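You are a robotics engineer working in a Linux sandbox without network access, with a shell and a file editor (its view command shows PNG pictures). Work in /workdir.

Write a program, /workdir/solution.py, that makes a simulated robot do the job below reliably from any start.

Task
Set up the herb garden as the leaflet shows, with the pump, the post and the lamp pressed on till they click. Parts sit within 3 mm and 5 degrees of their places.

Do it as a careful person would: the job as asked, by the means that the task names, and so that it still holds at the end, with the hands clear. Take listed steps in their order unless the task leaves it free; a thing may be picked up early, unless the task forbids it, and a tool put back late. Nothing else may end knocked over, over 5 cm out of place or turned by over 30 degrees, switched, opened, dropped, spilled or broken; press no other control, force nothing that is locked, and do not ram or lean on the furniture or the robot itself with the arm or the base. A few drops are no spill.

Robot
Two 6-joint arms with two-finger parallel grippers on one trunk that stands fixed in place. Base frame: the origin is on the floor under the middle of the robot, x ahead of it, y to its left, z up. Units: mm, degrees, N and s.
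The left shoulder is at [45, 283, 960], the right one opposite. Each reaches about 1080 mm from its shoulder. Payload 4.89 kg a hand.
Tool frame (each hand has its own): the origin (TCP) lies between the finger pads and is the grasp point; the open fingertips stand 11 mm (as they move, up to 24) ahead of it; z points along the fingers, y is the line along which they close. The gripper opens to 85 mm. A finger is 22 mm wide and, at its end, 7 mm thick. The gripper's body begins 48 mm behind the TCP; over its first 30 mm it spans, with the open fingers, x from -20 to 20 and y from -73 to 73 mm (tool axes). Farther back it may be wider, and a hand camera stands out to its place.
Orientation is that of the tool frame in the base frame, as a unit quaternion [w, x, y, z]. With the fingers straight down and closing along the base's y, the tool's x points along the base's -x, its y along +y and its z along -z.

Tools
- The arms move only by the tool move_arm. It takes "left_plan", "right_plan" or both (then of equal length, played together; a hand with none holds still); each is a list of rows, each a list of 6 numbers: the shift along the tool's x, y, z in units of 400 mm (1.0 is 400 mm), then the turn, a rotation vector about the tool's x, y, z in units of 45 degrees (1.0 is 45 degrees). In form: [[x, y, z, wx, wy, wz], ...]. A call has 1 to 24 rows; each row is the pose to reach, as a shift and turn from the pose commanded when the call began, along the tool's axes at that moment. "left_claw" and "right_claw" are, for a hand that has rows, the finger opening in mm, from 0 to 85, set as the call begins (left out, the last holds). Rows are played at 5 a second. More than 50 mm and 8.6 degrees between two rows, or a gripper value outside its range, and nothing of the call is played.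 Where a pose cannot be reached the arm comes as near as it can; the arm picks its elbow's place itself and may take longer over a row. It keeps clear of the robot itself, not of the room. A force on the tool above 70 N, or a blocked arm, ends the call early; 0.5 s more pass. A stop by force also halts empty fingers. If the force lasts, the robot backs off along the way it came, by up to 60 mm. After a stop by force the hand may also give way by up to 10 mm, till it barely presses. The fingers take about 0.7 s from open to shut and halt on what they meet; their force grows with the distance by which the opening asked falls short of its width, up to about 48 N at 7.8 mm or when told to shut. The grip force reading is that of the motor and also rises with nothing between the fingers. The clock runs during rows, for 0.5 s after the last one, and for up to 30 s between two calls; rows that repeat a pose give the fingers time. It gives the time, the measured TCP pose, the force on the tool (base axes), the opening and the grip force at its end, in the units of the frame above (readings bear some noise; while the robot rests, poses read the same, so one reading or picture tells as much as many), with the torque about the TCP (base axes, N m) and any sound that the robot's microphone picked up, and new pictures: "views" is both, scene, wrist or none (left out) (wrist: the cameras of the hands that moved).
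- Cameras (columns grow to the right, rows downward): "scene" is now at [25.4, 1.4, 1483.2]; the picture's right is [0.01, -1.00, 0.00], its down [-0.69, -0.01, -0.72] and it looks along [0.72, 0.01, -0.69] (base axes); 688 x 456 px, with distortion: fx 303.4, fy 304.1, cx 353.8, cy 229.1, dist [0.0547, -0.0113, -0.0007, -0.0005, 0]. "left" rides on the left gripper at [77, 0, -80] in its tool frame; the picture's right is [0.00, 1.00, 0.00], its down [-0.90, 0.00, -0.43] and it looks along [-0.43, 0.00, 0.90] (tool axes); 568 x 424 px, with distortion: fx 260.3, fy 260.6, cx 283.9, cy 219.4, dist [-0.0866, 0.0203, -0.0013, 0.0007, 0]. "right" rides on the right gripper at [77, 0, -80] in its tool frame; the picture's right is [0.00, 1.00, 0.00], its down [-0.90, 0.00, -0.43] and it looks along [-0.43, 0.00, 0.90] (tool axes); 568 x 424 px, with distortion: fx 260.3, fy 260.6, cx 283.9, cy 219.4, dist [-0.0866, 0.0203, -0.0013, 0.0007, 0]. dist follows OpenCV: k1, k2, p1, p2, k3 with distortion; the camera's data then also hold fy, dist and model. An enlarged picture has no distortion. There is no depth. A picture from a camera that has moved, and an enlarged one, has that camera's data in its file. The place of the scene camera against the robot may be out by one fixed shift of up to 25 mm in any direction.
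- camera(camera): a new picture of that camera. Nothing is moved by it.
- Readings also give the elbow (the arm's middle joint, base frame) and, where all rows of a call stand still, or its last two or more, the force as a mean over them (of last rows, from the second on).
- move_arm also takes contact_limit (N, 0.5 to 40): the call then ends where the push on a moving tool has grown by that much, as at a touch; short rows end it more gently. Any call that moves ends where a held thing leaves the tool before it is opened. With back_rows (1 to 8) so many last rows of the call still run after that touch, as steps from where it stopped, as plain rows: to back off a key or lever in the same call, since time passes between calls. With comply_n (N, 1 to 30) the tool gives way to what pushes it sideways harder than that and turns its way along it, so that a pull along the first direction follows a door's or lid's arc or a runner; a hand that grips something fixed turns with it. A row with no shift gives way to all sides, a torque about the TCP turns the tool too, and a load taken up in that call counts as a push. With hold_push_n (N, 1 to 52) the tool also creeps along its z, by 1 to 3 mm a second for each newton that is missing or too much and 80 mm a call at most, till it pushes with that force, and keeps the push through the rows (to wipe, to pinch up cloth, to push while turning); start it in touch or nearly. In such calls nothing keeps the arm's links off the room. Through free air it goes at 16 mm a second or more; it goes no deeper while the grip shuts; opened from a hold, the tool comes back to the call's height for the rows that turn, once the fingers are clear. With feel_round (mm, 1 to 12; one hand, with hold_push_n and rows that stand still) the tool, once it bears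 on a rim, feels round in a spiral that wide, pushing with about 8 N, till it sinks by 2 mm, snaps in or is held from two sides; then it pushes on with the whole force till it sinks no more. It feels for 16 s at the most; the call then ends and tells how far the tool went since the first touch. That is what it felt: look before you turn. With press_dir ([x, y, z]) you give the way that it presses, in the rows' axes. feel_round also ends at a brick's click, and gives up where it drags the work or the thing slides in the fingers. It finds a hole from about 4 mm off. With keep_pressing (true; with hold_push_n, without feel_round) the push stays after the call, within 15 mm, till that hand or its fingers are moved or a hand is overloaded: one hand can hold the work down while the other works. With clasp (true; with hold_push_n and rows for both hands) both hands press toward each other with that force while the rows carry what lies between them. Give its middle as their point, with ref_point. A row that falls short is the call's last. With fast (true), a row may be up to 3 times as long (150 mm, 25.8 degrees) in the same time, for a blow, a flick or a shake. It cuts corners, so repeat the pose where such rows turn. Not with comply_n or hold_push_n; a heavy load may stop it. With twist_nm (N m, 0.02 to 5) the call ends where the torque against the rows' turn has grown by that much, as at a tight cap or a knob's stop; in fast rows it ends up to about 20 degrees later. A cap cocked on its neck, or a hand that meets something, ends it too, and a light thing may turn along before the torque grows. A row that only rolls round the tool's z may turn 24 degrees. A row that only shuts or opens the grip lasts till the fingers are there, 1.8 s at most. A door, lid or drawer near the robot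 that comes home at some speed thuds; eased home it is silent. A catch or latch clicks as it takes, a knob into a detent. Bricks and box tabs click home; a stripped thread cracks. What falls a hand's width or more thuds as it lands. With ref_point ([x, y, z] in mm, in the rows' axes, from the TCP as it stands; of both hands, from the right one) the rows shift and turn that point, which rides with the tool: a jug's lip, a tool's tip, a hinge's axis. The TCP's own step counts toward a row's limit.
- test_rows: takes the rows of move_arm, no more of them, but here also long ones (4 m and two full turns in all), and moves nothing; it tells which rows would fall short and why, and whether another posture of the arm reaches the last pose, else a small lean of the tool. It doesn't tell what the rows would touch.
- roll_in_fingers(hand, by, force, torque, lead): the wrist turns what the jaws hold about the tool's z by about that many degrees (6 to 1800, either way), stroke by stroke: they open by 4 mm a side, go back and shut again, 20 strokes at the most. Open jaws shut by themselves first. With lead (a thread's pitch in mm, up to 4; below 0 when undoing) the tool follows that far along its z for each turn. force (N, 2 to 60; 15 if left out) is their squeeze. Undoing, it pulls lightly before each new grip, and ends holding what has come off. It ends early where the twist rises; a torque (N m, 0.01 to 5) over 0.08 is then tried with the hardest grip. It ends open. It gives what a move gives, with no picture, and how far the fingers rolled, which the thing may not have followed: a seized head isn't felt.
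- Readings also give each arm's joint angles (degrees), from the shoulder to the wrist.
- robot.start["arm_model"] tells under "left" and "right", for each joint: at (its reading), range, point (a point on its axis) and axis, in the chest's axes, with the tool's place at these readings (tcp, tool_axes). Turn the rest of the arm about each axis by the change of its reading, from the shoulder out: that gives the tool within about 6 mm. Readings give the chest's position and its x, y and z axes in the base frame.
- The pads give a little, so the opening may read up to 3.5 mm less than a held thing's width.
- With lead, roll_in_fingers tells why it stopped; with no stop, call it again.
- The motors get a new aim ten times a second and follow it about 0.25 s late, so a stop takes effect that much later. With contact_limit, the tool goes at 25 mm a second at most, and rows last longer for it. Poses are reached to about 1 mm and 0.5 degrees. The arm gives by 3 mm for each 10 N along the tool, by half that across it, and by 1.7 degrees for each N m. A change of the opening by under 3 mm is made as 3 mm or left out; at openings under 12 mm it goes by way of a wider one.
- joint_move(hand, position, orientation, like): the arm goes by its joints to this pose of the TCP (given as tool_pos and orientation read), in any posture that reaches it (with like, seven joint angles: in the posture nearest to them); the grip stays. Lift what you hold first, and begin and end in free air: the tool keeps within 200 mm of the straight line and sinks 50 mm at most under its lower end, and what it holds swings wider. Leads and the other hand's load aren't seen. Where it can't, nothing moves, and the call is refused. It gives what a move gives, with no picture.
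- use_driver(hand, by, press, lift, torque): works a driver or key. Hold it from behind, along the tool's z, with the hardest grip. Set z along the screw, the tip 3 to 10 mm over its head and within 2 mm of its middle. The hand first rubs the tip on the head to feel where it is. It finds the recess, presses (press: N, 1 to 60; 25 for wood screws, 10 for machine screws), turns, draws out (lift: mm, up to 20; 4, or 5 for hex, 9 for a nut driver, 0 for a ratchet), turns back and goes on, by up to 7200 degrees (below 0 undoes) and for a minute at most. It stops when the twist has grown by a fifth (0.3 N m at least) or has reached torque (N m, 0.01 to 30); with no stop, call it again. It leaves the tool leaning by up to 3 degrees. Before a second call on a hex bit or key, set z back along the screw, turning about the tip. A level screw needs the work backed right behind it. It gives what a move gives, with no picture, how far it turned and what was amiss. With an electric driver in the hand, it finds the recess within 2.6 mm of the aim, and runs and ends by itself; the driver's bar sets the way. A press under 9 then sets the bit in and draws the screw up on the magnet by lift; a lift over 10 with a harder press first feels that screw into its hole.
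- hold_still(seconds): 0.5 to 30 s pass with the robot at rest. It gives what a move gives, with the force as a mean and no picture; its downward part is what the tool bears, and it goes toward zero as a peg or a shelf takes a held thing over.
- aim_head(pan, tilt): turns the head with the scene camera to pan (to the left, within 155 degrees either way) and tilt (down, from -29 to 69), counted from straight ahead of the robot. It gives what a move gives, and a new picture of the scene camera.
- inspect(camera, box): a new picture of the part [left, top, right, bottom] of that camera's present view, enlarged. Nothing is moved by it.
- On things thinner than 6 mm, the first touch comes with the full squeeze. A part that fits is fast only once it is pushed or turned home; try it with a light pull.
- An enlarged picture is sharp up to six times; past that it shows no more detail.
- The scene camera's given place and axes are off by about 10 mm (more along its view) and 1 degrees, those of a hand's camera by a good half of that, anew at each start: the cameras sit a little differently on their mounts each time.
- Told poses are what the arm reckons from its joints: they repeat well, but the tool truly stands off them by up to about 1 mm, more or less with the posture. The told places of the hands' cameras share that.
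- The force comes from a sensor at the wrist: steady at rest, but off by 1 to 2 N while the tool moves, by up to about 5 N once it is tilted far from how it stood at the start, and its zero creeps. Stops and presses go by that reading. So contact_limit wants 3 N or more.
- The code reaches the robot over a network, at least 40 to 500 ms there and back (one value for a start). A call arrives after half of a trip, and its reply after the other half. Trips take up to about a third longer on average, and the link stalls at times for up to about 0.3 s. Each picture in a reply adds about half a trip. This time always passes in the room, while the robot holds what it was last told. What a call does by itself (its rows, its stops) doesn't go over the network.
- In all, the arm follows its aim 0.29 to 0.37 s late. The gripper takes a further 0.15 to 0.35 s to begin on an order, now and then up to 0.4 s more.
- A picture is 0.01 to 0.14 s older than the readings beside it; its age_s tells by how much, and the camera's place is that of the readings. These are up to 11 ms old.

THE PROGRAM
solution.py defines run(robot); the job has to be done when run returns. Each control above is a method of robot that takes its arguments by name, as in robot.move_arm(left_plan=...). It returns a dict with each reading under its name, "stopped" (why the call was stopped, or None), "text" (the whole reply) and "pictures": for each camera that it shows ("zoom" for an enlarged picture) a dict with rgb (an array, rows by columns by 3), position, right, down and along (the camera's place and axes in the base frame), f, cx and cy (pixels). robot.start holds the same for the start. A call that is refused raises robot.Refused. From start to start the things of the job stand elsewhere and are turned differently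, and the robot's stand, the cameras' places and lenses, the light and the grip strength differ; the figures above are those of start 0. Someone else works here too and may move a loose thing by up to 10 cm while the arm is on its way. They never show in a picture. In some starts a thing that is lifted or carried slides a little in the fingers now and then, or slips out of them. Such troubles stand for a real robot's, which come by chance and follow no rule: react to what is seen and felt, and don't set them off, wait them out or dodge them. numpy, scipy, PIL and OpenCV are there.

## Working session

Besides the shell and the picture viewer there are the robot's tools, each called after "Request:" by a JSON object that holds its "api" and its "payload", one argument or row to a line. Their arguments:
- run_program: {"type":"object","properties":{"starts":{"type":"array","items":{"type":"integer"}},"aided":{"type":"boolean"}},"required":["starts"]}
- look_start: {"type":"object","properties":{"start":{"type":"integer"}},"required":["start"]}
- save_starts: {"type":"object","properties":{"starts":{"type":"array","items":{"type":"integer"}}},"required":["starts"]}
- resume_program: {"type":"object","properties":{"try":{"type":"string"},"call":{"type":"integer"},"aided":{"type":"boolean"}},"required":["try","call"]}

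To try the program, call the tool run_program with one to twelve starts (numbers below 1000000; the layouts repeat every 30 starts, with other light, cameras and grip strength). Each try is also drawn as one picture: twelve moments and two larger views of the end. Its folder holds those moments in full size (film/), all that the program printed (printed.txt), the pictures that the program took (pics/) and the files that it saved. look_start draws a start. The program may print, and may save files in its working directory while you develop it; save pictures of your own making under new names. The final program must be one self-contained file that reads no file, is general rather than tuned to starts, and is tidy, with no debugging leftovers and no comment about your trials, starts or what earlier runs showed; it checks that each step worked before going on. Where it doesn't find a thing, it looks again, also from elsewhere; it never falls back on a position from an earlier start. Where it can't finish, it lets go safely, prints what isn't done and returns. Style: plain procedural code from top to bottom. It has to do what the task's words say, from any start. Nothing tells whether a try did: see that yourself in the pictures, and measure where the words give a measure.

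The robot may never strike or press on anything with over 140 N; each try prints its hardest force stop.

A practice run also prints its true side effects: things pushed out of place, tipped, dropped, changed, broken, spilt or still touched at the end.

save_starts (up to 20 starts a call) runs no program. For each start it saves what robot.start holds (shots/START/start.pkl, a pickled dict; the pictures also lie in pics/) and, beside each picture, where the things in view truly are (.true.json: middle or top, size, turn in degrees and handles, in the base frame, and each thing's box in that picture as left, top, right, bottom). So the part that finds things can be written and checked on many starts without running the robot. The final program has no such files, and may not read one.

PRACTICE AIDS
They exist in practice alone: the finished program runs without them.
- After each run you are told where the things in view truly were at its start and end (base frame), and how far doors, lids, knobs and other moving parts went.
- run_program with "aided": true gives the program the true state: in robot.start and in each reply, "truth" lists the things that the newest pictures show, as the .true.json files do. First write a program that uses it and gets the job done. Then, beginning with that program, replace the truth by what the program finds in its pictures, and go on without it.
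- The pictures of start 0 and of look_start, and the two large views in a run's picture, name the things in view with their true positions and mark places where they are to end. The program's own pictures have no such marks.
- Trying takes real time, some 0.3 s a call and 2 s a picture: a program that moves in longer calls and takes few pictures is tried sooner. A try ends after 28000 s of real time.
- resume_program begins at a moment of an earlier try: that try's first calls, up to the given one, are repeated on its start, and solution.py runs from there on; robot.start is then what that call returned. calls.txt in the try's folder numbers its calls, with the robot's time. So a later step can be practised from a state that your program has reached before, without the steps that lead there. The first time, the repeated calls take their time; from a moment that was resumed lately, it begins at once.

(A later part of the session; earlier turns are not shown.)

```bash
cd /workdir && cat src/h_do.py src/i_run.py
```

```text
# ---------------------------------------------------------------- handling

CLICKS = ('pump', 'post', 'lamp')
# How far over its place a thing that has found its opening may first bear, and the pushes that send it home.
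SEAT = {'pump': 6.8, 'post': 30, 'lamp': 12, 'cap': 9, 'plug': 12, 'dome': 3.6}
PUSHES = dict.fromkeys(CLICKS, (12, 22, 30, 38, 45, 52)) | {'deck': (6,), 'cap': (20, 32, 46), 'plug': (22, 34, 46)}


def clasp(hand, kind, T, width):
    """Shut the fingers on a thing that stands at T; tells whether they have it."""
    set_grip(hand, width - SQUEEZE.get(kind, width))
    if not gripping(hand, width):
        return False
    held = inv(tool(hand)) @ T
    if kind in PROFILE:     # the jaws draw its axis to their middle
        along = (shift(0, 0, fingertip(width) - 7) - held)[:3, 3] @ held[:3, 2]
        held[1, 3] = -along * held[1, 2]
    HELD[hand] = {'kind': kind, 'pose': held, 'width': width, 'from': T}
    return True


def release(hand):
    """Open the fingers a little and draw them up. Returns the pose at which the thing was let go."""
    load, here = HELD.pop(hand), tool(hand)
    play(hand, [here] * 4 + [backed(here, distance) for distance in (6, 16, 28, 42, 55, 55)], load['width'] + 10)
    return here @ load['pose']


def choose(things, place):
    """The hand and the thing that are easiest to begin with; what lies on the garden comes first."""
    best = (-np.inf,)
    for thing in [t for t in things if t['pose'][2, 3] > LEVEL['tank']] or things:
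        near = 'left' if thing['pose'][1, 3] > 60 else 'right'
        for hand in (near, OTHER[near]):
            merit = hold_options(hand, thing, place)[3].max() - 3 * (way_up(thing['pose']) != 'top') - 4 * (hand != near)
            best = max(best, (merit, hand, thing), key=lambda option: option[0])
            if merit > 0:
                break
        if best[0] > 6:
            break
    return best[1:]


def approach(hand, thing, place, wary):
    """Go just above the best hold on a thing, if wary after a look from around. Returns pose, width and spread, or None."""
    kind, pictures = thing['kind'], []
    if wary:
        span = 200 if kind in PROFILE else 380
        pictures = look(hand, middle_of(kind, thing['pose']), span / 3 + 170, span, 2)
        if not fit_loose(pictures, thing):
            return None
    before = thing['pose']
    hold, width, spread, merit = max(zip(*hold_options(hand, thing, place)), key=lambda option: option[3])
    if merit < -40:
        raise RuntimeError('there is no room to take the %s' % kind)
    travel(hand, backed(before @ hold, 55), width + spread)
    if fit_loose(pictures + [snap(hand, middle_of(kind, before), 200)], thing) and before[:3, 2] @ thing['pose'][:3, 2] > 0:
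        return thing['pose'] @ hold, width, spread
    return None if wary else approach(hand, thing, place, True)


def pick(hand, thing, place):
    """Take a thing up; tells whether the hand has it."""
    kind, T = thing['kind'], thing['pose']
    make_way(hand)
    found = approach(hand, thing, place, kind in ('deck', 'lamp') or way_up(T) != 'top' or in_garden(T))
    if not found:
        return False
    goal, width, spread = found
    play(hand, [backed(goal, distance) for distance in (*range(44, -1, -4), 0)], contact_limit=6)
    if difference(tool(hand), goal)[0] > 4 or not clasp(hand, kind, thing['pose'], width):
        NOW['missed'].append(goal)
        set_grip(hand, width + spread)
        slide(hand, backed(tool(hand), 55), 12)
        return False
    forget([thing])
    slide(hand, raised(tool(hand), 50 if kind == 'post' else 30), 6)
    return True


def press(hand, force, step=np.eye(4), **options):
    down = tool(hand)[:3, :3].T @ -UP
    act('move_arm', **{hand + '_plan': rows_of(np.array([step] * 7))}, hold_push_n=force, press_dir=down.tolist(), **options)
    check_grip(hand)


def press_home(hand, kind, depth=-np.inf):
    """Press harder and harder, till a click or down to a depth, and make up for the arm's giving way. Returns the height reached."""
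    upright, steps = tool(hand), np.eye(4)
    for force in PUSHES[kind]:
        step = inv(tool(hand)) @ raised(upright, (tool(hand) - upright)[2, 3]) if kind in CLICKS else np.eye(4)
        press(hand, force, step)
        steps, reached = steps @ step, tool(hand)[2, 3]
        if clicked() or reached < depth:
            break
    if force > 10:
        press(hand, 3, inv(steps))
    return reached


def clicked():
    return any('snap' in sound or 'click' in sound for sound in NOW['sounds'])


def best_twist(hand, kind, hole):
    """How to turn a held thing about its own axis for its place, so that the hand has room and a view."""
    load = HELD[hand]
    poses, room = placings(hand, kind, place_of(kind, hole), inv(load['pose']), load['width'])
    spins, now = wrist_spin(hand, poses), wrist_spin(hand, tool(hand)[None])
    view = view_of(place_of(kind, hole)[:3, 3], raised(poses, HOVER[kind]), obstacles()) * (kind == 'pump')
    k = np.argmax(np.minimum(room, 6) + .15 * view - .004 * np.abs(spins - now) - .03 * np.maximum(np.abs(spins) - 130, 0))
    if room[k] < -20:
        raise RuntimeError('the %s hand cannot bring the %s to its place' % (hand, kind))
    return symmetries(kind)[k]


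def beside_socket(hand, over):
    """A tool pose near one over the socket, in which the post's foot shows against the table and hides nothing."""
    steps = np.vstack([ring(0, 36, 16)[:, :3], (0, 0, 0)])
    poses = np.array([pose(step) @ over for step in steps])
    ahead = unit((over @ (HELD[hand]['pose'] - DRAWN_MOUNT))[:3, 3] * [1, 1, 0])
    merit = steps @ where('tank')[:3, 1] + 3 * np.minimum(steps @ ahead + 15, 0)
    return poses[np.argmax(merit - 200 * ~reachable(hand, poses, 3))]


def line_up(hand, kind, hole, trust):
    """Bring the held thing just over its place by what the hand's camera shows. Returns the tool's pose for the place."""
    load = HELD[hand]

    def goal():
        return place_of(kind, hole) @ twist @ inv(load['pose'])

    def view(span):
        picture = snap(hand, apply(place_of(kind, hole), (0, 0, HOVER[kind])), span)
        fit_load(picture, trust)
        return without_load(picture)

    for last in (False, False, True):
        twist = best_twist(hand, kind, hole)
        planned = goal()
        over = raised(planned, ARRIVAL[kind])
        travel(hand, beside_socket(hand, over) if kind == 'post' else over)
        picture = view(260 if kind in SUNK else 400)
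        seen = kind == 'lamp' or (fit_seat(picture, kind) if kind == 'deck' else fit_garden([picture]))     # the lamp hides it all
        if not (seen or last):
            measure_garden(hand)
        elif sum(difference(planned, goal())) < 8:
            break
    if kind == 'pump':
        slide(hand, raised(goal(), HOVER[kind]))
    if kind in ('pump', 'post'):
        fit_seat(view(180), kind)
    if kind == 'post':
        slide(hand, raised(goal(), ARRIVAL[kind] - 5))
    slide(hand, raised(goal(), HOVER[kind] - 4))
    return goal()


def lower(hand, kind, goal):
    """Lower a held thing until it bears. Returns how high it then stands; what clicks has to meet something."""
    end = {'green': 2, 'yellow': 2, 'plug': 8}.get(kind, -8 if kind in CLICKS else -2)
    touched = slide(hand, raised(goal, end), 2.6, contact_limit=8 if kind == 'post' else 4)
    return (tool(hand) - goal)[2, 3] if touched or kind not in CLICKS else np.inf


def insert(hand, kind, hole):
    """Lower the held thing into its place; what clicks is pressed until it does."""
    make_way(hand)
    seat = SEAT.get(kind, 4.5)
    for attempt in range(3):
        goal = line_up(hand, kind, hole, .03 if attempt or kind == 'post' else .12)
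        NOW['sounds'].clear()
        height = lower(hand, kind, goal)
        if seat < height < np.inf and kind in ('pump', 'deck', 'cap', 'lamp'):
            press(hand, 9, feel_round=3 + attempt)
            height = (tool(hand) - goal)[2, 3] - 1
        elif attempt:
            for hop in ring(0, 1.2 + attempt, 6)[:, :3]:
                if seat < height < np.inf:
                    slide(hand, raised(pose(hop) @ goal, HOVER[kind] - 4), 4)
                    height = lower(hand, kind, pose(hop) @ goal)
        if height <= seat:
            if kind in CLICKS + ('deck',) and not clicked():
                press_home(hand, kind)
            if kind != 'pump' or clicked() or attempt:
                return
        slide(hand, raised(tool(hand), (goal - tool(hand))[2, 3] + HOVER[kind] + 10), 8)
    raise RuntimeError('the %s does not go into its place' % kind)


def tamp(hand, kind, hole):
    """Press on the top of a thing with the shut fingers, harder and harder; tells whether it went home."""
    top = {'post': (0, 0, 200), 'lamp': (0, 80, -1.5)}.get(kind) or (0, 0, size_of(kind)[1])
    balls = gripper_balls(0)
    lows = balls[:, :3] @ tool(hand)[:3, :3].T - balls[:, 3:] * UP
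    tip = lows[lows[:, 2] < lows[:, 2].min() + 1].mean(0)
    goal = pose(apply(place_of(kind, hole), top) - tip, tool(hand)[:3, :3])
    touched = slide(hand, raised(goal, 24), 6, grip=0, contact_limit=6) or slide(hand, raised(goal, -6), 2, contact_limit=3)
    height = (tool(hand) - goal)[2, 3]
    if touched and height < 2 * SEAT[kind]:
        height = press_home(hand, kind, goal[2, 3] - 5 * (kind in CLICKS)) - goal[2, 3]
    slide(hand, raised(tool(hand), 45), 10)
    return clicked() if kind in CLICKS else -5 < height < 2


def place_of(kind, hole):
    if kind == 'lamp':
        return where('post') @ pose(np.subtract(PLACE['lamp'], PLACE['post']))
    if hole is None:
        return where('tank') @ pose(PLACE[kind])
    return where('deck') @ shift(*hole, -SUNK[kind])


def hand_over(giver, place):
    """Pass a part that is held by its side or foot to the other hand, which takes it by its top."""
    taker, load = OTHER[giver], HELD[giver]
    kind = load['kind']
    fit_load(snap(giver, apply(tool(giver), middle_of(kind, load['pose'])), 150))
    shown, hold, width = meeting(giver, place)
    travel(giver, shown @ inv(load['pose']))
    travel(taker, tool(giver) @ load['pose'] @ shift(0, 0, 110) @ hold, width + 14)
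    for distance in (70, 35):
        T = tool(giver) @ load['pose']
        slide(taker, T @ shift(0, 0, distance) @ hold)
        picture = blanked(snap(taker, middle_of(kind, T), 150), finger_bodies(tool(giver), opening(giver)))
        seen = refine([picture], T, outline_of(kind), (3, 3, 2, 2, 2, FIXED), (16,) + CLOSE)
        load['pose'] = inv(tool(giver)) @ seen
    slide(taker, seen @ hold, 4, contact_limit=6)
    if difference(tool(taker), seen @ hold)[0] > 4 or not clasp(taker, kind, seen, width):
        set_grip(taker, width + 14)
        slide(taker, seen @ shift(0, 0, 110) @ hold, 12)
        raise RuntimeError('the %s hand does not get hold of the %s' % (taker, kind))
    del HELD[giver]
    HELD[taker]['from'] = where('rack') @ HOLDER
    set_grip(giver, load['width'] + 16)
    slide(giver, tool(giver) @ shift(0, 0, -110), 12)
    return taker


def meeting(giver, place):
    """Where to show the held part, and the other hand's hold on it, so that the two hands stay well apart."""
    taker, load = OTHER[giver], HELD[giver]
    kind = load['kind']
    tools, widths, awkward = holds(kind)
    mine, theirs = gripper_balls(load['width'] + 12), gripper_balls(widths[0] + 14)
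    apart = hands_apart(kind, inv(load['pose']), load['width'])
    ease = np.minimum(apart, 12) - .15 * awkward - 200 * (apart < 1)
    ease += fitness(kind, placeable(taker, kind, place, tools, widths), awkward).clip(-15 if kind in PROFILE else -200)
    spots = grid((640, 710, 780), (-200, -140, -80, 0, 100, 180), (930, 1000))
    turns = [pointing_down(SIDE[taker] * yaw, lean) @ turn('z', spin) for yaw in (50, 70, 90) for lean in (40, 55, 70, 85) for spin in range(0, 360, 30)]
    poses = np.array([pose(spot) @ A for spot in spots for A in turns])
    poses = poses[reachable(giver, poses, 20, 150) & reachable(giver, poses @ shift(0, 0, -110), 5)]
    poses = poses[clearance(giver, poses, mine, obstacles() + [CLUTTER]) > 25]
    ends = (poses @ load['pose'])[:, :3, 3]
    ways = ends[:, None] + np.linspace(0, .8, 9)[:, None] * (tool(giver)[:3, 3] - ends)[:, None]
    safety = .1 * gaps(ways, [solid(where('tank'), (0, 0, 0), (135, 65, 999))]).min(1).clip(-20, 50)
    safety += .06 * np.minimum(ends[:, 0] - where('corner')[0, 3], 150)
    best = (-np.inf,)
    for k in np.argsort(-ease)[:16]:
        near, far = (poses @ load['pose'] @ shift(0, 0, distance) @ tools[k] for distance in (0, 110))
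        merit = ease[k] + safety - .1 * np.maximum(angle_between(near[:, :3, 2], -UP), angle_between(poses[:, :3, 2], -UP))
        merit -= .02 * poses[:, 2, 3] + .01 * np.abs(wrist_spin(taker, near)) + .005 * np.abs(wrist_spin(giver, poses))
        merit += .1 * np.minimum(SIDE[giver] * near[:, 1, 2] * 100 - 50, 0)
        merit -= 100 * ~(reachable(taker, near, 20, 150) & reachable(taker, far, 5, 160))
        merit -= 100 * (clearance(taker, near, theirs, obstacles() + [CLUTTER]) < 25)
        best = max(best, (merit.max(), poses[merit.argmax()] @ load['pose'], tools[k], widths[k]), key=lambda option: option[0])
    if best[0] < -100:
        raise RuntimeError('the hands cannot meet')
    return best[1:]

# ---------------------------------------------------------------- bringing the tank within reach

def strain_at(places, usable):
    """For tank poses, how awkward the hands' poses will be when they fit the parts."""
    strains = [least_strain(hand, kind, places @ pose(PLACE[kind]), *usable[kind]) - free
               for hand, kind, free in (('left', 'deck', 24), ('right', 'post', 24), ('left', 'lamp', 26))]
    tools, _, awkward = holds('green')
    strains += [least_strain(hand, 'pump', places @ pose(PLACE['pump']), tools[::24], awkward[::24]) - 12 for hand in SIDE]
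    holes = [least_strain('right', 'green', places @ shift(*hole, -44), tools[::24], awkward[::24]) for hole in HOLES + [FILL_HOLE]]
    return np.maximum(strains + [np.max(holes, 0) - 24], 0).sum(0)


def tank_path(goal):
    start = where('tank')
    angle = yaw_of(inv(start) @ goal)
    return np.array([flat(start[:3, 3] + k * (goal - start)[:3, 3], yaw_of(start) + k * angle) for k in np.linspace(0, 1, 9)])


def tank_hold(goal):
    """The easiest hold by the socket that carries the tank to goal: awkwardness, hand, hold and width."""
    best, path = (99,), tank_path(goal)
    for hand in SIDE:
        solids = obstacles(known('tank'))
        for hold, width, awkward in zip(*holds('tank')):
            poses = path @ hold
            if awkward < best[0] and np.abs(np.diff(wrist_spin(hand, poses))).max() < 90 \
                    and room_at(hand, poses, width, 16, solids).min() > 5:
                best = (awkward, hand, hold, width)
    return best


def better_place():
    """The nearest free place for the tank from which all parts can be fitted with ease, or None if it may stay."""
    usable = {}
    for hand, kind in (('left', 'deck'), ('right', 'post'), ('left', 'lamp')):
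        merits = hold_options(hand, known(kind)[0])[3]
        tools, _, awkward = holds(kind)
        usable[kind] = tools[merits > merits.max() - 9], awkward[merits > merits.max() - 9]
    start = where('tank')
    moves = grid(range(-240, 61, 20), range(-140, 141, 20), range(-60, 61, 15))
    costs = 8 + .06 * norm(moves[:, :2], axis=1) + .2 * np.abs(moves[:, 2])
    solids = obstacles(known('tank'))[1:] + [solid(where('corner'), (-490, 0, 0), (500, 3000, 3000))]
    balls = balls_of('tank', np.eye(4))[:, :3]
    room = min(gaps(apply(start, balls), solids).min() - 5, 15)
    least, best = strain_at(start[None], usable)[0], None
    for (x, y, angle), cost in zip(moves[np.argsort(costs)], np.sort(costs)):
        goal = shift(x, y, 0) @ start @ turn('z', angle)
        if cost < least and gaps(apply(goal, balls), solids).min() > 26:
            cost += strain_at(goal[None], usable)[0]
            if cost < least and min(gaps(apply(T, balls), solids).min() for T in raised(tank_path(goal), 8)) > room:
                cost += .2 * tank_hold(goal)[0] + 1000 * (tank_hold(goal)[0] > 36)
                least, best = min((least, best), (cost, goal), key=lambda option: option[0])
    return best


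def shift_tank():
    """Carry the empty tank a little way, just clear of the table, if the arms cannot serve it where it stands."""
    goal = better_place()
    if goal is None:
        return
    _, hand, hold, width = tank_hold(goal)
    measure_garden(hand)
    travel(hand, backed(where('tank') @ hold, 55), width + 16)
    fit_garden([snap(hand, apply(where('tank'), SOCKET), 300)])
    slide(hand, where('tank') @ hold, 4, contact_limit=6)
    if difference(tool(hand), where('tank') @ hold)[0] < 4 and clasp(hand, 'tank', where('tank'), width):
        try:
            slide(hand, raised(tool(hand), 14), 3)
            slide(hand, raised(goal @ hold, 12), 8)
            slide(hand, raised(goal @ hold, -3), 2)
        except RuntimeError as trouble:
            print('The tank stays where it is, as', trouble)
        move_garden('tank', release(hand))
        where('tank')[:] = flat((*where('tank')[:2, 3], LEVEL['tank']), yaw_of(where('tank')))
    else:
        slide(hand, backed(tool(hand), 55), 12, grip=width + 16)
    measure_garden(hand)


# ---------------------------------------------------------------- the job

STEPS = ([('pump', None), ('deck', None)] + list(zip(['green'] * 3 + ['yellow'] * 2, HOLES)) + [('plug', hole) for hole in HOLES]
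         + [('dome', hole) for hole in HOLES] + [('cap', FILL_HOLE), ('post', None), ('lamp', None)])


def deck_sits(hand):
    """Look whether the deck lies level on the rim, and follow the tank if it was drawn along. Returns its pose, or None."""
    place = place_of('deck', None)
    pictures = look(hand, place[:3, 3], 260, 380, 2)
    T, score = best_fit(pictures, 'deck', [place], (FREE, FREE, 2, 1, 1, FREE), CLOSE)
    if score < .45 or T[2, 3] > place[2, 3] + 4.5 or angle_between(T[:3, 2], UP) > 1.2:
        return None
    move_garden('tank', flat((*T[:2, 3], LEVEL['tank']), yaw_of(T)))
    return flat(T[:3, 3], yaw_of(T))


def sits(hand, kind, hole):
    """Look whether a thing that has been let go sits in its place. Returns its pose, or None."""
    shown = {'plug': 54, 'post': 36}.get(kind, SUNK.get(kind, -999))
    point = (0, 0, 170 if kind == 'post' else max(shown, 0))
    slack = (1, 1, 1, .5, .5, FIXED if kind in PROFILE else 1)

    def outline(eye):
        rows = outline_of(kind)(eye)
        return rows[rows[:, 2] >= shown - .1]

    for close in (True, False) if kind in SUNK else (False,):
        target = apply(place_of(kind, hole), point)
        pictures = [snap(hand, target, 200)] if close else look(hand, target, 260, 340, 2)
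        if not close:
            fit_garden(pictures)
        place = place_of(kind, hole)
        T = refine(pictures, place, outline, slack, CLOSE[1:])
        off = apply(T, point) - apply(place, point)
        if support(pictures, T, outline) > .45 and max(norm(off[:2]), abs(off[2])) < 3 and difference(T, place)[1] < 4:
            return place
    return None


def set_down(hand):
    """Put a held thing down: a round part on the bare table, any other back where it came from."""
    load = HELD[hand]
    kind = load['kind']
    try:
        goal = resting_place(hand) if kind in PROFILE else load['from'] @ inv(load['pose'])
        travel(hand, raised(goal, 45))
        slide(hand, raised(goal, -8), 3, contact_limit=4)
    except RuntimeError:
        check_grip(hand)
        slide(hand, raised(tool(hand), TABLE - tool(hand)[2, 3]), 4, contact_limit=5)
        goal = tool(hand)
    release(hand)
    note(kind, goal @ load['pose'])


def unload(hand):
    """Set down what a hand holds; if that has slipped out, draw the fingers clear and return where it was."""
    if not gripping(hand, HELD[hand]['width']):
        return release(hand)[:3, 3]
    set_down(hand)
    return None


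def settled(hand, kind, hole):
    """Press a thing home where it needs that, and check that it sits in its place. Returns its pose, or None."""
    if kind in CLICKS and clicked() or kind in ('plug', 'cap') + CLICKS and tamp(hand, kind, hole):
        return place_of(kind, hole)
    return deck_sits(hand) if kind == 'deck' else sits(hand, kind, hole)


def fit(kind, hole):
    """One step of the leaflet: fetch a thing, put it in its place and see that it sits there. Tells whether that is sure."""
    hand = 'left' if kind in ('deck', 'lamp') else 'right'
    spot = None if known(kind, fitted=False) else np.mean(AREA[hand], 0)
    NOW['sounds'].clear()
    for _ in range(12):
        try:
            for holder in list(HELD):
                spot = unload(holder)
                if spot is not None and norm((spot - place_of(kind, hole)[:3, 3])[:2]) < 10:     # it may have dropped in
                    T = settled(holder, kind, hole)
                    if T is not None:
                        note(kind, T, fitted=True)
                        return True
            if spot is not None:
                search(hand, kind, spot)
            hand, thing = choose(known(kind, fitted=False), place_of(kind, hole))
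            spot = middle_of(kind, thing['pose'])
            if kind in ('deck', 'lamp'):
                measure_garden(hand)
            if not pick(hand, thing, place_of(kind, hole)):
                continue
            if way_up(thing['pose']) != 'top' and passable(kind, inv(HELD[hand]['pose']), HELD[hand]['width']):
                hand = hand_over(hand, place_of(kind, hole))
            if kind in PROFILE and not well_held(hand, place_of(kind, hole)):
                continue
            insert(hand, kind, hole)
            thing = note(kind, release(hand))
            T = settled(hand, kind, hole)
            forget([thing])
            count, spot = len(known(kind)), None
            if T is None:
                seen_near(hand, kind, thing['pose'][:3, 3])
            if len(known(kind)) <= count:
                note(kind, place_of(kind, hole) if T is None else T, fitted=True)
                return T is not None
        except Exception as trouble:
            print('Trying again, as', trouble)
            spot = tool(hand)[:3, 3]
    raise RuntimeError('the %s could not be fitted' % kind)


def run(robot):
    NOW.update(robot.start, robot=robot, sounds=[], missed=[])
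    MOUNT.update(left=DRAWN_MOUNT, right=DRAWN_MOUNT)
    checks = []
    try:
        survey()
        shift_tank()
        for kind, hole in STEPS:
            checks.append(fit(kind, hole))
    except Exception as trouble:
        print('Stopped, as %s. Not fitted: %s.' % (trouble, ', '.join(kind for kind, _ in STEPS[len(checks):])))
    for hand in SIDE:
        try:
            if hand in HELD:
                unload(hand)
            park(hand)
        except Exception as trouble:
            print('The %s hand stays where it is, as %s.' % (hand, trouble))
    if not all(checks):
        print('Put in, but not seen to sit right: %s.' % ', '.join(step[0] for step, sure in zip(STEPS, checks) if not sure))
    elif len(checks) == len(STEPS):
        print('The herb garden is set up.')
```

```bash
cd /workdir && cat dev/lib.py dev/drop.py dev/modeA.py dev/modeB.py dev/ed.py; cat tr.sh draw.sh aft.sh st.sh; ls runs | tail -30
```

```text
import sys,glob,pickle,os,time; sys.path.insert(0,'/workdir/dev')
from PIL import Image
from mont import mont
for f in sorted(glob.glob('/workdir/src/*.py')): exec(compile(open(f).read(),f,'exec'))
np.set_printoptions(precision=2,suppress=True,linewidth=170)
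NOW['missed']=[]
def log(run):
    out=[]
    with open(run+'/log.pkl','rb') as f:
        while True:
            try: out.append(pickle.load(f))
            except EOFError: return [out[0]]*out[0][2].get('first',0)+out
def pic(run,L,i):
    n,kw,d=L[i]; p=dict(d['pictures']['zoom']); p['rgb']=np.array(Image.open(run+'/'+p['file']))
    NOW.update(d['state']); q=prepared(kw['camera'],p); q['told']=pose(p['position'],np.c_[p['right'],p['down'],p['along']])@inv(DRAWN_MOUNT); q['call']=i; q['state']=d['state']; return q
def pics(run):
    L=log(run); return [pic(run,L,i) for i,(n,kw,d) in enumerate(L) if n=='inspect' and kw['camera']!='scene']
def truths(run):
    seen={}
    for n,kw,d in log(run):
        for t in d.get('truth') or []: seen[(t['name'],tuple(t['centre']))]=t
    return list(seen.values())
def u8(p): return np.clip(p['rgb'],0,255).astype('u1')
def dots(im,p,P,col=(255,0,255),k=1):
    for u,v in (project(p,P)+.5)*k-.5:
        if abs(u)<1e4 and abs(v)<1e4: cv2.circle(im,(int(u*8),int(v*8)),5,col,-1,cv2.LINE_AA,3)
    return im
RUNS={s:'/workdir/runs/%03d_start%d'%(14 if s==0 else 15 if s<=10 else 16 if s<=20 else 17,s) for s in range(30)}
TR=pickle.load(open('/workdir/dev/truth.pkl','rb'))
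def tr(s,name): return [t for t in TR[s] if name in t['name']]
def vec(D): return np.r_[D[:3,3],Rotation.from_matrix(D[:3,:3]).as_rotvec(degrees=True)]
def mv(h): return vec(inv(DRAWN_MOUNT)@MOUNT[h])
def plane(p,T,w,h,res=2,g=20):
    u,v=np.meshgrid(np.arange(-w*res,w*res+1)/res,-np.arange(-h*res,h*res+1)/res)
    im=np.nan_to_num(sample(p['rgb'],project(p,apply(T,np.stack([u,v,0*u],-1))))).astype('u1'); o=im.copy()
    if not g: return im
    for a in range(-(w//g)*g,w+1,g):
        cv2.line(o,(int((a+w)*res),0),(int((a+w)*res),9999),(255,0,255) if a==0 else (0,255,255),1); cv2.putText(im,str(a),(int((a+w)*res)+1,10),0,.33,(255,0,0))
    for a in range(-(h//g)*g,h+1,g):
        cv2.line(o,(0,int((h-a)*res)),(9999,int((h-a)*res)),(255,0,255) if a==0 else (0,255,255),1); cv2.putText(im,str(a),(0,int((h-a)*res)-1),0,.33,(255,0,0))
    return (.7*im+.3*o).astype('u1')
def tri(obs):
    M=0;b=0
    for p,uv in obs:
        C=camera(p); d=unit(C[:3,:3]@np.r_[(np.array(uv)-p['centre'])/p['f'],1]); N=np.eye(3)-np.outer(d,d); M=M+N; b=b+N@C[:3,3]
    return np.linalg.solve(M,b)
def onz(p,uv,z):
    C=camera(p); d=C[:3,:3]@np.r_[(np.array(uv)-p['centre'])/p['f'],1]; return C[:3,3]+d*(z-C[2,3])/d[2]
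def calib(s,P): match_fingers(P[0]); match_fingers(P[9])
def u8(p): return np.clip(np.nan_to_num(p['rgb'],nan=128),0,255).astype('u1')
def survey_data(s):
    P=pics(RUNS[s]); calib(s,P)
    return [p if i in(0,9) else blanked(p,finger_bodies(p['tool'],85)) for i,p in enumerate(P)]

def overlay(p,kind,T,span=110,size=220,extra=()):
    c=project(p,middle_of(kind,T)); k=size/(span*p['f']/norm(camera(p)[:3,3]-T[:3,3]))
    M=np.array([[k,0,size/2-k*c[0]],[0,k,size/2-k*c[1]]]); im=cv2.warpAffine(u8(p),M,(size,size),flags=cv2.INTER_CUBIC)
    for kind,T,col in [(kind,T,(255,0,255))]+list(extra):
        rows=outline_of(kind)(apply(inv(T),camera(p)[:3,3]))
        for u,v in project(p,apply(T,rows[:,:3]))@M[:,:2].T+M[:,2]:
            if abs(u)<1e4 and abs(v)<1e4: cv2.circle(im,(int(u*8),int(v*8)),5,col,-1,cv2.LINE_AA,3)
    return im

def restore(L,i):
    d=L[i][2]; m,w,t,h=d['mem']; MOUNT.update(m); WOOD.update(w); THINGS[:]=t; HELD.clear(); HELD.update(h); NOW.update(d['state'])
def shot(run,L,i):
    restore(L,i); p=pic(run,L,i); h=p['hand']; return blanked(p,finger_bodies(tool(h),opening(h)))
def setup(s):
    W,Pa=pickle.load(open('/workdir/dev/w%d.pkl'%s,'rb')); THINGS[:]=[{'kind':k,'pose':T,'fitted':k=='tank'} for k,T in W.items()]+Pa
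    for h in SIDE: NOW[h+'_tool_pos']=[490,340*SIDE[h],1090]; NOW[h+'_orientation']=[0,0,1,0]; NOW[h+'_opening']=85
def sheet(run,calls,cols=3,scale=.75,out='/workdir/v/a.png'):
    fs=[f for c in calls for f in sorted(glob.glob('%s/p%03d_*.png'%(run,c)))]
    save([cv2.putText(np.array(Image.open(f).convert('RGB')),os.path.basename(f)[1:4],(5,25),0,.8,(255,0,0),2) for f in fs],cols,scale,out)
def save(ims,cols=3,scale=1,out='/workdir/v/a.png'):
    if os.path.exists(out): os.remove(out)
    h=max(i.shape[0] for i in ims); w=max(i.shape[1] for i in ims); M=np.zeros((-(-len(ims)//cols)*h,cols*w,3),'u1')
    for k,i in enumerate(ims): M[k//cols*h:k//cols*h+i.shape[0],k%cols*w:k%cols*w+i.shape[1]]=i
    Image.fromarray(cv2.resize(M,None,fx=scale,fy=scale,interpolation=cv2.INTER_AREA)).save(out)
def drawn(run,L,i,after=True):
    restore(L,i); p=pic(run,L,i); im=u8(p); im=(255*(im/255.)**.7).astype('u1'); h=p['hand']; restore(L,min(i+after,len(L)-1))
    items=[(t['kind'],t['pose'],(255,0,255)) for t in THINGS if t['kind'] not in('corner','leaflet','card','rack')]
    if h in HELD: items.append((HELD[h]['kind'],p['tool']@HELD[h]['pose'],(0,255,0)))
    for kind,T,col in items:
        rows=outline_of(kind)(apply(inv(T),camera(p)[:3,3])); P=apply(T,rows[:,:3]); dots(im,p,P[apply(inv(camera(p)),P)[:,2]>10],col)
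    return cv2.putText(im,str(i),(5,25),0,.8,(255,0,0),2)

# dev only: forced drops
import random as _r
_play, _fit, _run2 = play, fit, run
PLAN = {}
def play(hand, poses, grip=None, **options):
    load = HELD.get(hand)
    if load and load['kind'] in PLAN and grip is None:
        kind = load['kind']
        if PLAN[kind] < len(poses):
            k = PLAN.pop(kind)
            if k and _play(hand, poses[:k], **options): return 'early'
            act('move_arm', **{hand + '_plan': rows_of(inv(tool(hand)) @ np.array([poses[k]] * 2)), hand + '_claw': min(load['width'] + 14., 85.)})
            say('FORCED DROP', kind, brief(tool(hand) @ load['pose']))
            set_grip(hand, load['width'] - SQUEEZE.get(kind, load['width']))
            check_grip(hand)
            poses = poses[k:]
        else:
            PLAN[kind] -= len(poses)
    return _play(hand, poses, grip, **options)
def fit(kind, hole):
    try: return _fit(kind, hole)
    except (DevStop, RuntimeError):
        print('GAVE UP', kind); TROUBLE.clear()
        for h in list(HELD): unload(h)
        if kind in ('deck', 'post') or NOW['robot'].n > LIMIT[0]: raise DevStop()
        return True
def run(robot):
    _r.seed(int(robot.start['pictures']['scene']['rgb'].sum()))
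    LIMIT[1] = 3
    STEPS[:] = MODE_STEPS
    for kind, most in MODE_DROPS.items(): PLAN[kind] = _r.randrange(4, most)
    _run2(robot)
MODE_STEPS = [('pump', None), ('deck', None), ('cap', FILL_HOLE), ('post', None), ('lamp', None)]
MODE_DROPS = {'pump': 60, 'deck': 45, 'cap': 45, 'post': 60, 'lamp': 50}
def sub(f,a,b):
    import glob
    f=glob.glob('/workdir/src/'+f+'*')[0] if '/' not in f else f
    s=open(f).read(); assert s.count(a)==1,(f,s.count(a),a); open(f,'w').write(s.replace(a,b))
def redo(f,name,text):
    import glob,re
    f=glob.glob('/workdir/src/'+f+'*')[0]; s=open(f).read()
    m=re.search(r'^def %s\(.*?(?=\n\n\n|\n*\Z)'%name,s,re.S|re.M); assert m,name
    open(f,'w').write(s[:m.start()]+text.strip('\n')+s[m.end():])
#!/bin/bash
# tr.sh run from to
awk -v a=$2 -v b=$3 '$1>=a && $1<=b && $1 ~ /^[0-9]+$/' /workdir/runs/$1/trace.txt | cut -c1-${4:-150}
#!/bin/bash
# draw.sh cols scale run:call ...   (call is snapped to the last inspect call at or before it)
c=$1; s=$2; shift 2; rm -f /workdir/v/a.png
python3 -c "
exec(open('/workdir/dev/lib.py').read()); ims=[]
for a in '$*'.split():
    r,cs=a.split(':'); r=sorted(glob.glob('/workdir/runs/'+r))[-1]; L=log(r); ims+=[drawn(r,L,max(i for i in range(min(int(c)+1,len(L))) if L[i][0]=='inspect')) for c in cs.split(',')]
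save(ims,$c,$s)"
#!/bin/bash
# aft.sh run kind lines : condensed trace after the forced drop of a kind
f=/workdir/runs/$1/trace.txt; n=$(grep -n "FORCED DROP $2" $f | head -1 | cut -d: -f1)
tail -n +$((n+1)) $f | grep -v " seen_near [rl]\|=choose\|=pick\| pick \|fit_garden\|well_held\|None \[\]\|=release\|slipped" | head -$3 | cut -c1-${4:-110} | sed 's/  */ /g'
#!/bin/bash
# st.sh runglob : stop heights of every lowering, per run
for r in /workdir/runs/$1; do echo -n "${r##*/}: "; awk '/ fit /{k=$4} /=lower/{t=$9; sub(/>/,"",t); sub(/t/,"",t); if(k!="green"&&k!="yellow"&&k!="plug"|| $4>(k=="plug"?12:4.5)) printf "%s%.1f/%.0f ", substr(k,1,2), $4, 180-t} /  set_down/{printf "SD "} / search /{printf "S "} /=pick False/{printf "P! "} /=sits None/{printf "sits! "} /=tamp False/{printf "tamp! "} /slipped/{printf "SLIP "}' $r/trace.txt; echo; done
027_start83
027_start88
028_start36
028_start42
028_start63
028_start66
028_start74
028_start76
028_start83
028_start88
029_start101
029_start103
029_start104
029_start105
029_start107
029_start108
029_start110
029_start90
029_start91
029_start95
029_start97
029_start98
030_start0
030_start12
030_start19
030_start21
030_start24
030_start25
030_start5
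030_start9cat: dev/modeB.py: No such file or directory
```

```bash
cd /workdir && export OMP_NUM_THREADS=1; ./draw.sh 4 .62 030_start5:140,142,144 030_start9:138,140,142 030_start21:174,176,178 030_start12:213,215,217
```

```text
(no output)
```

View /workdir/v/a.png

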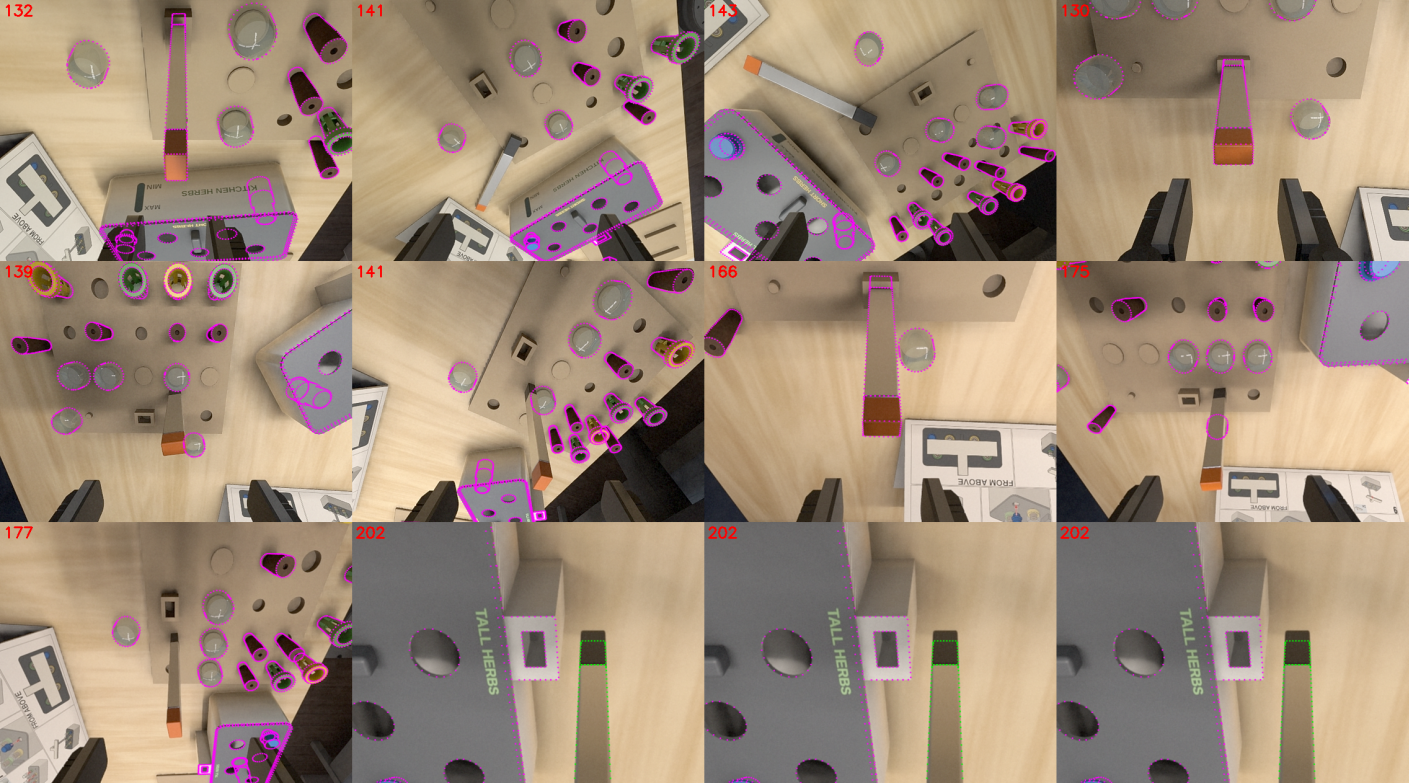

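```bash
cd /workdir && export OMP_NUM_THREADS=1; for r in 029_start90 029_start91 029_start101 029_start105 029_start107 030_start12; do grep -n "fit_load\|lower" runs/$r/trace.txt | tail -8 | cut -c1-150; echo; done
```

```text
305:288  678   =lower -1.25 <861.2 70.5 860.5 y43.6 t167.8> F[0.  0.7 2.5] w38.4 g3
317:299  702    =fit_load 0.80 cap<7.6 0.0 41.7 y179.6 t155.8>
320:301  706   =lower -1.54 <858.0 130.3 857.1 y-166.5 t155.4> F[0.3 0.1 0.9] w24.4 g29
333:314  737    =fit_load 0.86 post<-1.3 0.4 200.4 y-89.9 t179.6>
335:315  737    =fit_load 0.81 post<-1.6 0.4 200.4 y-89.9 t179.5>
338:318  746   =lower 1.93 <756.8 32.6 991.7 y179.0 t179.7> F[-0.3  0.5  1.2] w19.9 g44
355:343  803    =fit_load 0.81 lamp<76.9 -0.7 7.4 y-90.3 t179.3>
357:345  808   =lower 6.31 <760.0 32.6 1016.9 y-1.6 t179.1> F[ 0.7  0.2 -1.1] w31.9 g44

301:306  728   =lower -1.75 <858.4 0.9 859.8 y44.2 t168.3> F[0.6 0.  3.3] w38.8 g7
331:341  798    =fit_load 0.74 cap<8.8 -0.0 39.9 y-163.2 t152.0>
334:343  801   =lower 9.25 <910.5 8.9 865.6 y-150.7 t152.1> F[-0.1  1.2  0.5] w24.0 g25
349:358  837    =fit_load 0.87 post<-39.5 0.2 198.2 y-0.2 t167.7>
351:359  837    =fit_load 0.81 post<-39.8 0.3 198.1 y-0.2 t167.6>
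354:362  845   =lower 1.02 <791.4 95.3 993.6 y13.6 t167.8> F[-0.5 -0.4  1.7] w12.0 g56
372:388  904    =fit_load 0.53 lamp<-75.9 -0.4 5.3 y90.0 t179.3>
374:390  909   =lower 2.38 <795.9 93.4 1012.6 y103.9 t179.0> F[ 0.  -0.9  0. ] w32.0 g56

312:306  735   =lower -0.51 <729.4 69.9 860.3 y-145.4 t179.8> F[-0.4 -0.6  0.5] w38.8 g8
324:315  755    =fit_load 0.77 cap<4.1 -0.0 41.1 y-165.0 t167.9>
327:317  760   =lower -1.66 <666.8 81.8 857.3 y-146.4 t167.8> F[ 0.4 -0.2  1.4] w24.4 g36
340:330  792    =fit_load 0.78 post<-2.2 0.1 200.5 y-90.0 t179.6>
342:331  792    =fit_load 0.82 post<-2.4 -0.0 200.5 y-90.0 t179.6>
345:334  801   =lower 2.03 <752.0 -41.7 992.6 y-100.6 t179.4> F[-1.2 -0.2  1.7] w20.0 g56
363:360  862    =fit_load 0.63 lamp<77.3 -0.5 12.4 y-90.2 t175.5>
365:362  867   =lower 5.85 <752.3 -40.9 1016.6 y79.1 t175.4> F[0.3 0.1 0.3] w32.0 g56

301:300  679   =lower -0.37 <724.7 35.9 860.5 y-154.3 t179.6> F[-0.4 -0.3  4.1] w39.2 g6
313:311  698    =fit_load 0.82 cap<-0.8 -0.1 39.6 y-165.3 t179.6>
316:313  702   =lower 4.09 <716.1 -24.0 861.0 y-154.1 t179.3> F[0.1 0.7 0.4] w24.0 g20
329:327  730    =fit_load 0.86 post<73.3 -0.5 187.4 y-90.2 t156.7>
331:328  730    =fit_load 0.86 post<73.0 -0.3 187.5 y-90.1 t156.7>
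334:331  739   =lower 1.37 <827.0 72.2 992.7 y175.8 t156.6> F[-0.2 -1.9  3.3] w20.0 g45
352:356  790    =fit_load 0.93 lamp<52.9 0.7 7.0 y-89.9 t179.9>
354:358  794   =lower 18.89 <808.1 73.8 1030.5 y175.9 t179.8> F[-1.2 -0.3 -1.4] w32.1 g45

325:336  768   =lower -1.47 <719.2 45.9 860.4 y-167.3 t167.9> F[ 0.3 -0.4  0.8] w38.6 g8
337:346  792    =fit_load 0.75 cap<5.0 0.1 44.2 y-149.1 t167.9>
340:348  796   =lower -2.31 <664.8 65.8 859.8 y-137.0 t167.9> F[0.8 0.3 0.1] w25.0 g38
353:362  827    =fit_load 0.85 post<-1.0 0.4 200.4 y-90.4 t179.8>
355:363  827    =fit_load 0.84 post<-1.3 0.6 200.4 y-90.4 t179.7>
358:366  835   =lower 1.99 <732.7 -65.9 992.4 y-107.8 t179.6> F[ 0.3 -0.7  1.3] w19.9 g58
375:390  887    =fit_load 0.62 lamp<-51.6 0.4 5.4 y89.9 t179.3>
377:392  891   =lower 15.98 <741.6 -39.3 1027.0 y-107.8 t179.3> F[ 0.1  0.  -1.6] w32.0 g58

377:591 1461    =fit_load 0.59 lamp<-76.9 0.2 22.5 y90.0 t169.1>
379:593 1468   =lower inf <804.7 135.5 1005.0 y96.9 t169.7> F[-0.1 -0.2 -0.1] w32.0 g57
392:617 1526    =fit_load 0.69 lamp<-76.4 -0.9 23.1 y90.4 t168.6>
394:619 1532   =lower inf <805.0 136.7 1005.0 y97.7 t168.6> F[-0.6  1.   0.1] w32.0 g56
395:622 1536    =fit_load 0.61 lamp<-76.3 -0.9 23.1 y90.4 t168.6>
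397:624 1543   =lower inf <804.9 135.4 1004.1 y97.5 t168.3> F[-0.6 -0.2 -0.6] w32.0 g57
398:627 1547    =fit_load 0.57 lamp<-75.4 -0.9 29.6 y90.5 t163.9>
400:629 1553   =lower inf <804.7 137.2 1004.4 y97.6 t163.7> F[ 0.   0.1 -0.1] w32.0 g57
```

```bash
cd /workdir && cat dev/rec.py | head -120
```

```text
import pickle, time as _time, traceback
from PIL import Image
np.set_printoptions(precision=1, suppress=True, linewidth=200)
import sys, builtins
class DevStop(BaseException): pass
def print(*a, **k):
    if not k:
        e = sys.exc_info()[1]
        say('PRINT', *a)
        if e is not None and not isinstance(e, (RuntimeError, DevStop)): say(traceback.format_exc())
    builtins.print(*a, **k)
class Rec:
    def __init__(s, robot):
        s.r = robot; s.start = robot.start; s.Refused = robot.Refused; s.n = globals().get('FIRST', 0); s.last = dict(robot.start)
        s.keep('start', {}, robot.start)
    def keep(s, name, kw, r):
        d = {k: v for k, v in r.items() if k not in('pictures',)}
        d['pictures'] = {c: {a: b for a, b in p.items() if a != 'rgb'} for c, p in (r.get('pictures') or {}).items()}
        for c, p in (r.get('pictures') or {}).items():
            fn = f'p{s.n:03d}_{c}.png'; d['pictures'][c]['file'] = fn
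            Image.fromarray(p['rgb']).save(fn, compress_level=1)
        d['state'] = {k: v for k, v in {**s.last, **d}.items() if k.startswith(('left_', 'right_')) or k == 'time'}
        d['first'] = globals().get('FIRST', 0); d['mem'] = (MOUNT, WOOD, THINGS, HELD)
        with open('log.pkl', 'ab') as f: pickle.dump((name, kw, d), f)
        if (r.get('stopped') and 'as much as was asked' not in r['stopped']) or r.get('heard'): say('  !', name, 'stopped=%s' % str(r.get('stopped'))[11:60], [s.last.get(h + '_tool_pos') and np.array(r[h + '_tool_pos']) for h in SIDE if h + '_plan' in kw], 'heard=%s' % r.get('heard'))
        s.n += 1
    def __getattr__(s, name):
        f = getattr(s.r, name)
        def g(**kw):
            if s.n > LIMIT[0] or sum(TROUBLE) > LIMIT[1]: raise DevStop('dev stop')
            r = f(**kw); s.keep(name, kw, r)
            s.last.update({k: v for k, v in r.items() if k != 'pictures'})
            return r
        return g
DEPTH = [0]; LIMIT = [1100, 5]; TROUBLE = []
def say(*a):
    with open('trace.txt', 'a') as f: print('%3d %4.0f' % (getattr(NOW.get('robot'), 'n', 0), NOW.get('time', 0)), ' ' * DEPTH[0] + ' '.join(map(str, a)), file=f)
def brief(v):
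    if isinstance(v, np.ndarray) and v.shape == (4, 4): return '<%.1f %.1f %.1f y%.1f t%.1f>' % (*v[:3, 3], yaw_of(v), angle_between(v[:3, 2], UP))
    if isinstance(v, dict): return 'pic' if 'rgb' in v else v['kind'] + brief(v['pose'])
    if isinstance(v, (list, tuple)): return '[' + ' '.join(map(brief, v[:4])) + ']'
    if isinstance(v, (float, np.floating)): return '%.2f' % v
    return '' if callable(v) else str(v)
def traced(name, enter=True, extra=None):
    f = globals()[name]
    def g(*a, **k):
        if name == 'fit': TROUBLE.clear()
        if name == 'search': TROUBLE.append(1)
        if enter: say(name, *map(brief, a))
        DEPTH[0] += 1
        try: r = f(*a, **k)
        finally: DEPTH[0] -= 1
        if r is not None or extra: say('=' + name, brief(r), extra(*a) if extra else '')
        return r
    globals()[name] = g
def vec(D): return np.r_[D[:3,3],Rotation.from_matrix(D[:3,:3]).as_rotvec(degrees=True)]
def state(hand, *a): return '%s F%s w%.1f g%.0f' % (brief(tool(hand)), np.array(NOW[hand + '_wrist_force']), opening(hand), NOW[hand + '_gripper_force'])
LAST = {}
def keeping(name):
    f = globals()[name]
    def g(*a, **k):
        LAST[name] = f(*a, **k); return LAST[name]
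    globals()[name] = g
for _n in ('support', 'belief', 'best_fit', 'refine'): keeping(_n)
for _n in ('fit', 'search', 'pick', 'hand_over', 'insert', 'measure_garden', 'set_down', 'shift_tank'): traced(_n)
for _n in ('choose', 'better_place', 'meeting', 'match_fingers', 'line_up', 'well_held', 'resting_place'): traced(_n, False)
for _n in ('clasp', 'press', 'release', 'tamp'): traced(_n, False, state)
traced('find_large', False, lambda p, k, *a: '%s %s' % (k, brief(LAST['best_fit'])))
traced('list_parts', False, lambda p, k, *a: brief(known(k, fitted=False)))
traced('fit_loose', False, lambda p, t: '%s s%.2f b%.2f' % (brief(t), LAST['support'], LAST.get('belief', 0)))
traced('fit_garden', False, lambda *a: '%s s%.2f' % (brief(where('tank')), LAST['support']))
traced('fit_seat', False, lambda *a: brief(LAST['best_fit']))
traced('lower', False, state)
traced('seen_near'); traced('deck_sits', False, lambda *a: brief(LAST['best_fit']))
traced('fit_load', False, lambda p, *a: brief(HELD[p['hand']]))
keeping('sits')
traced('sits', False, lambda h, k, hole: 's%.2f %s' % (LAST['support'], vec(inv(place_of(k, hole)) @ LAST['refine'])))
_run = run
def run(robot):
    try: _run(Rec(robot))
    except DevStop: print('dev stop')
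    print('cpu %.0f' % _time.process_time())
```

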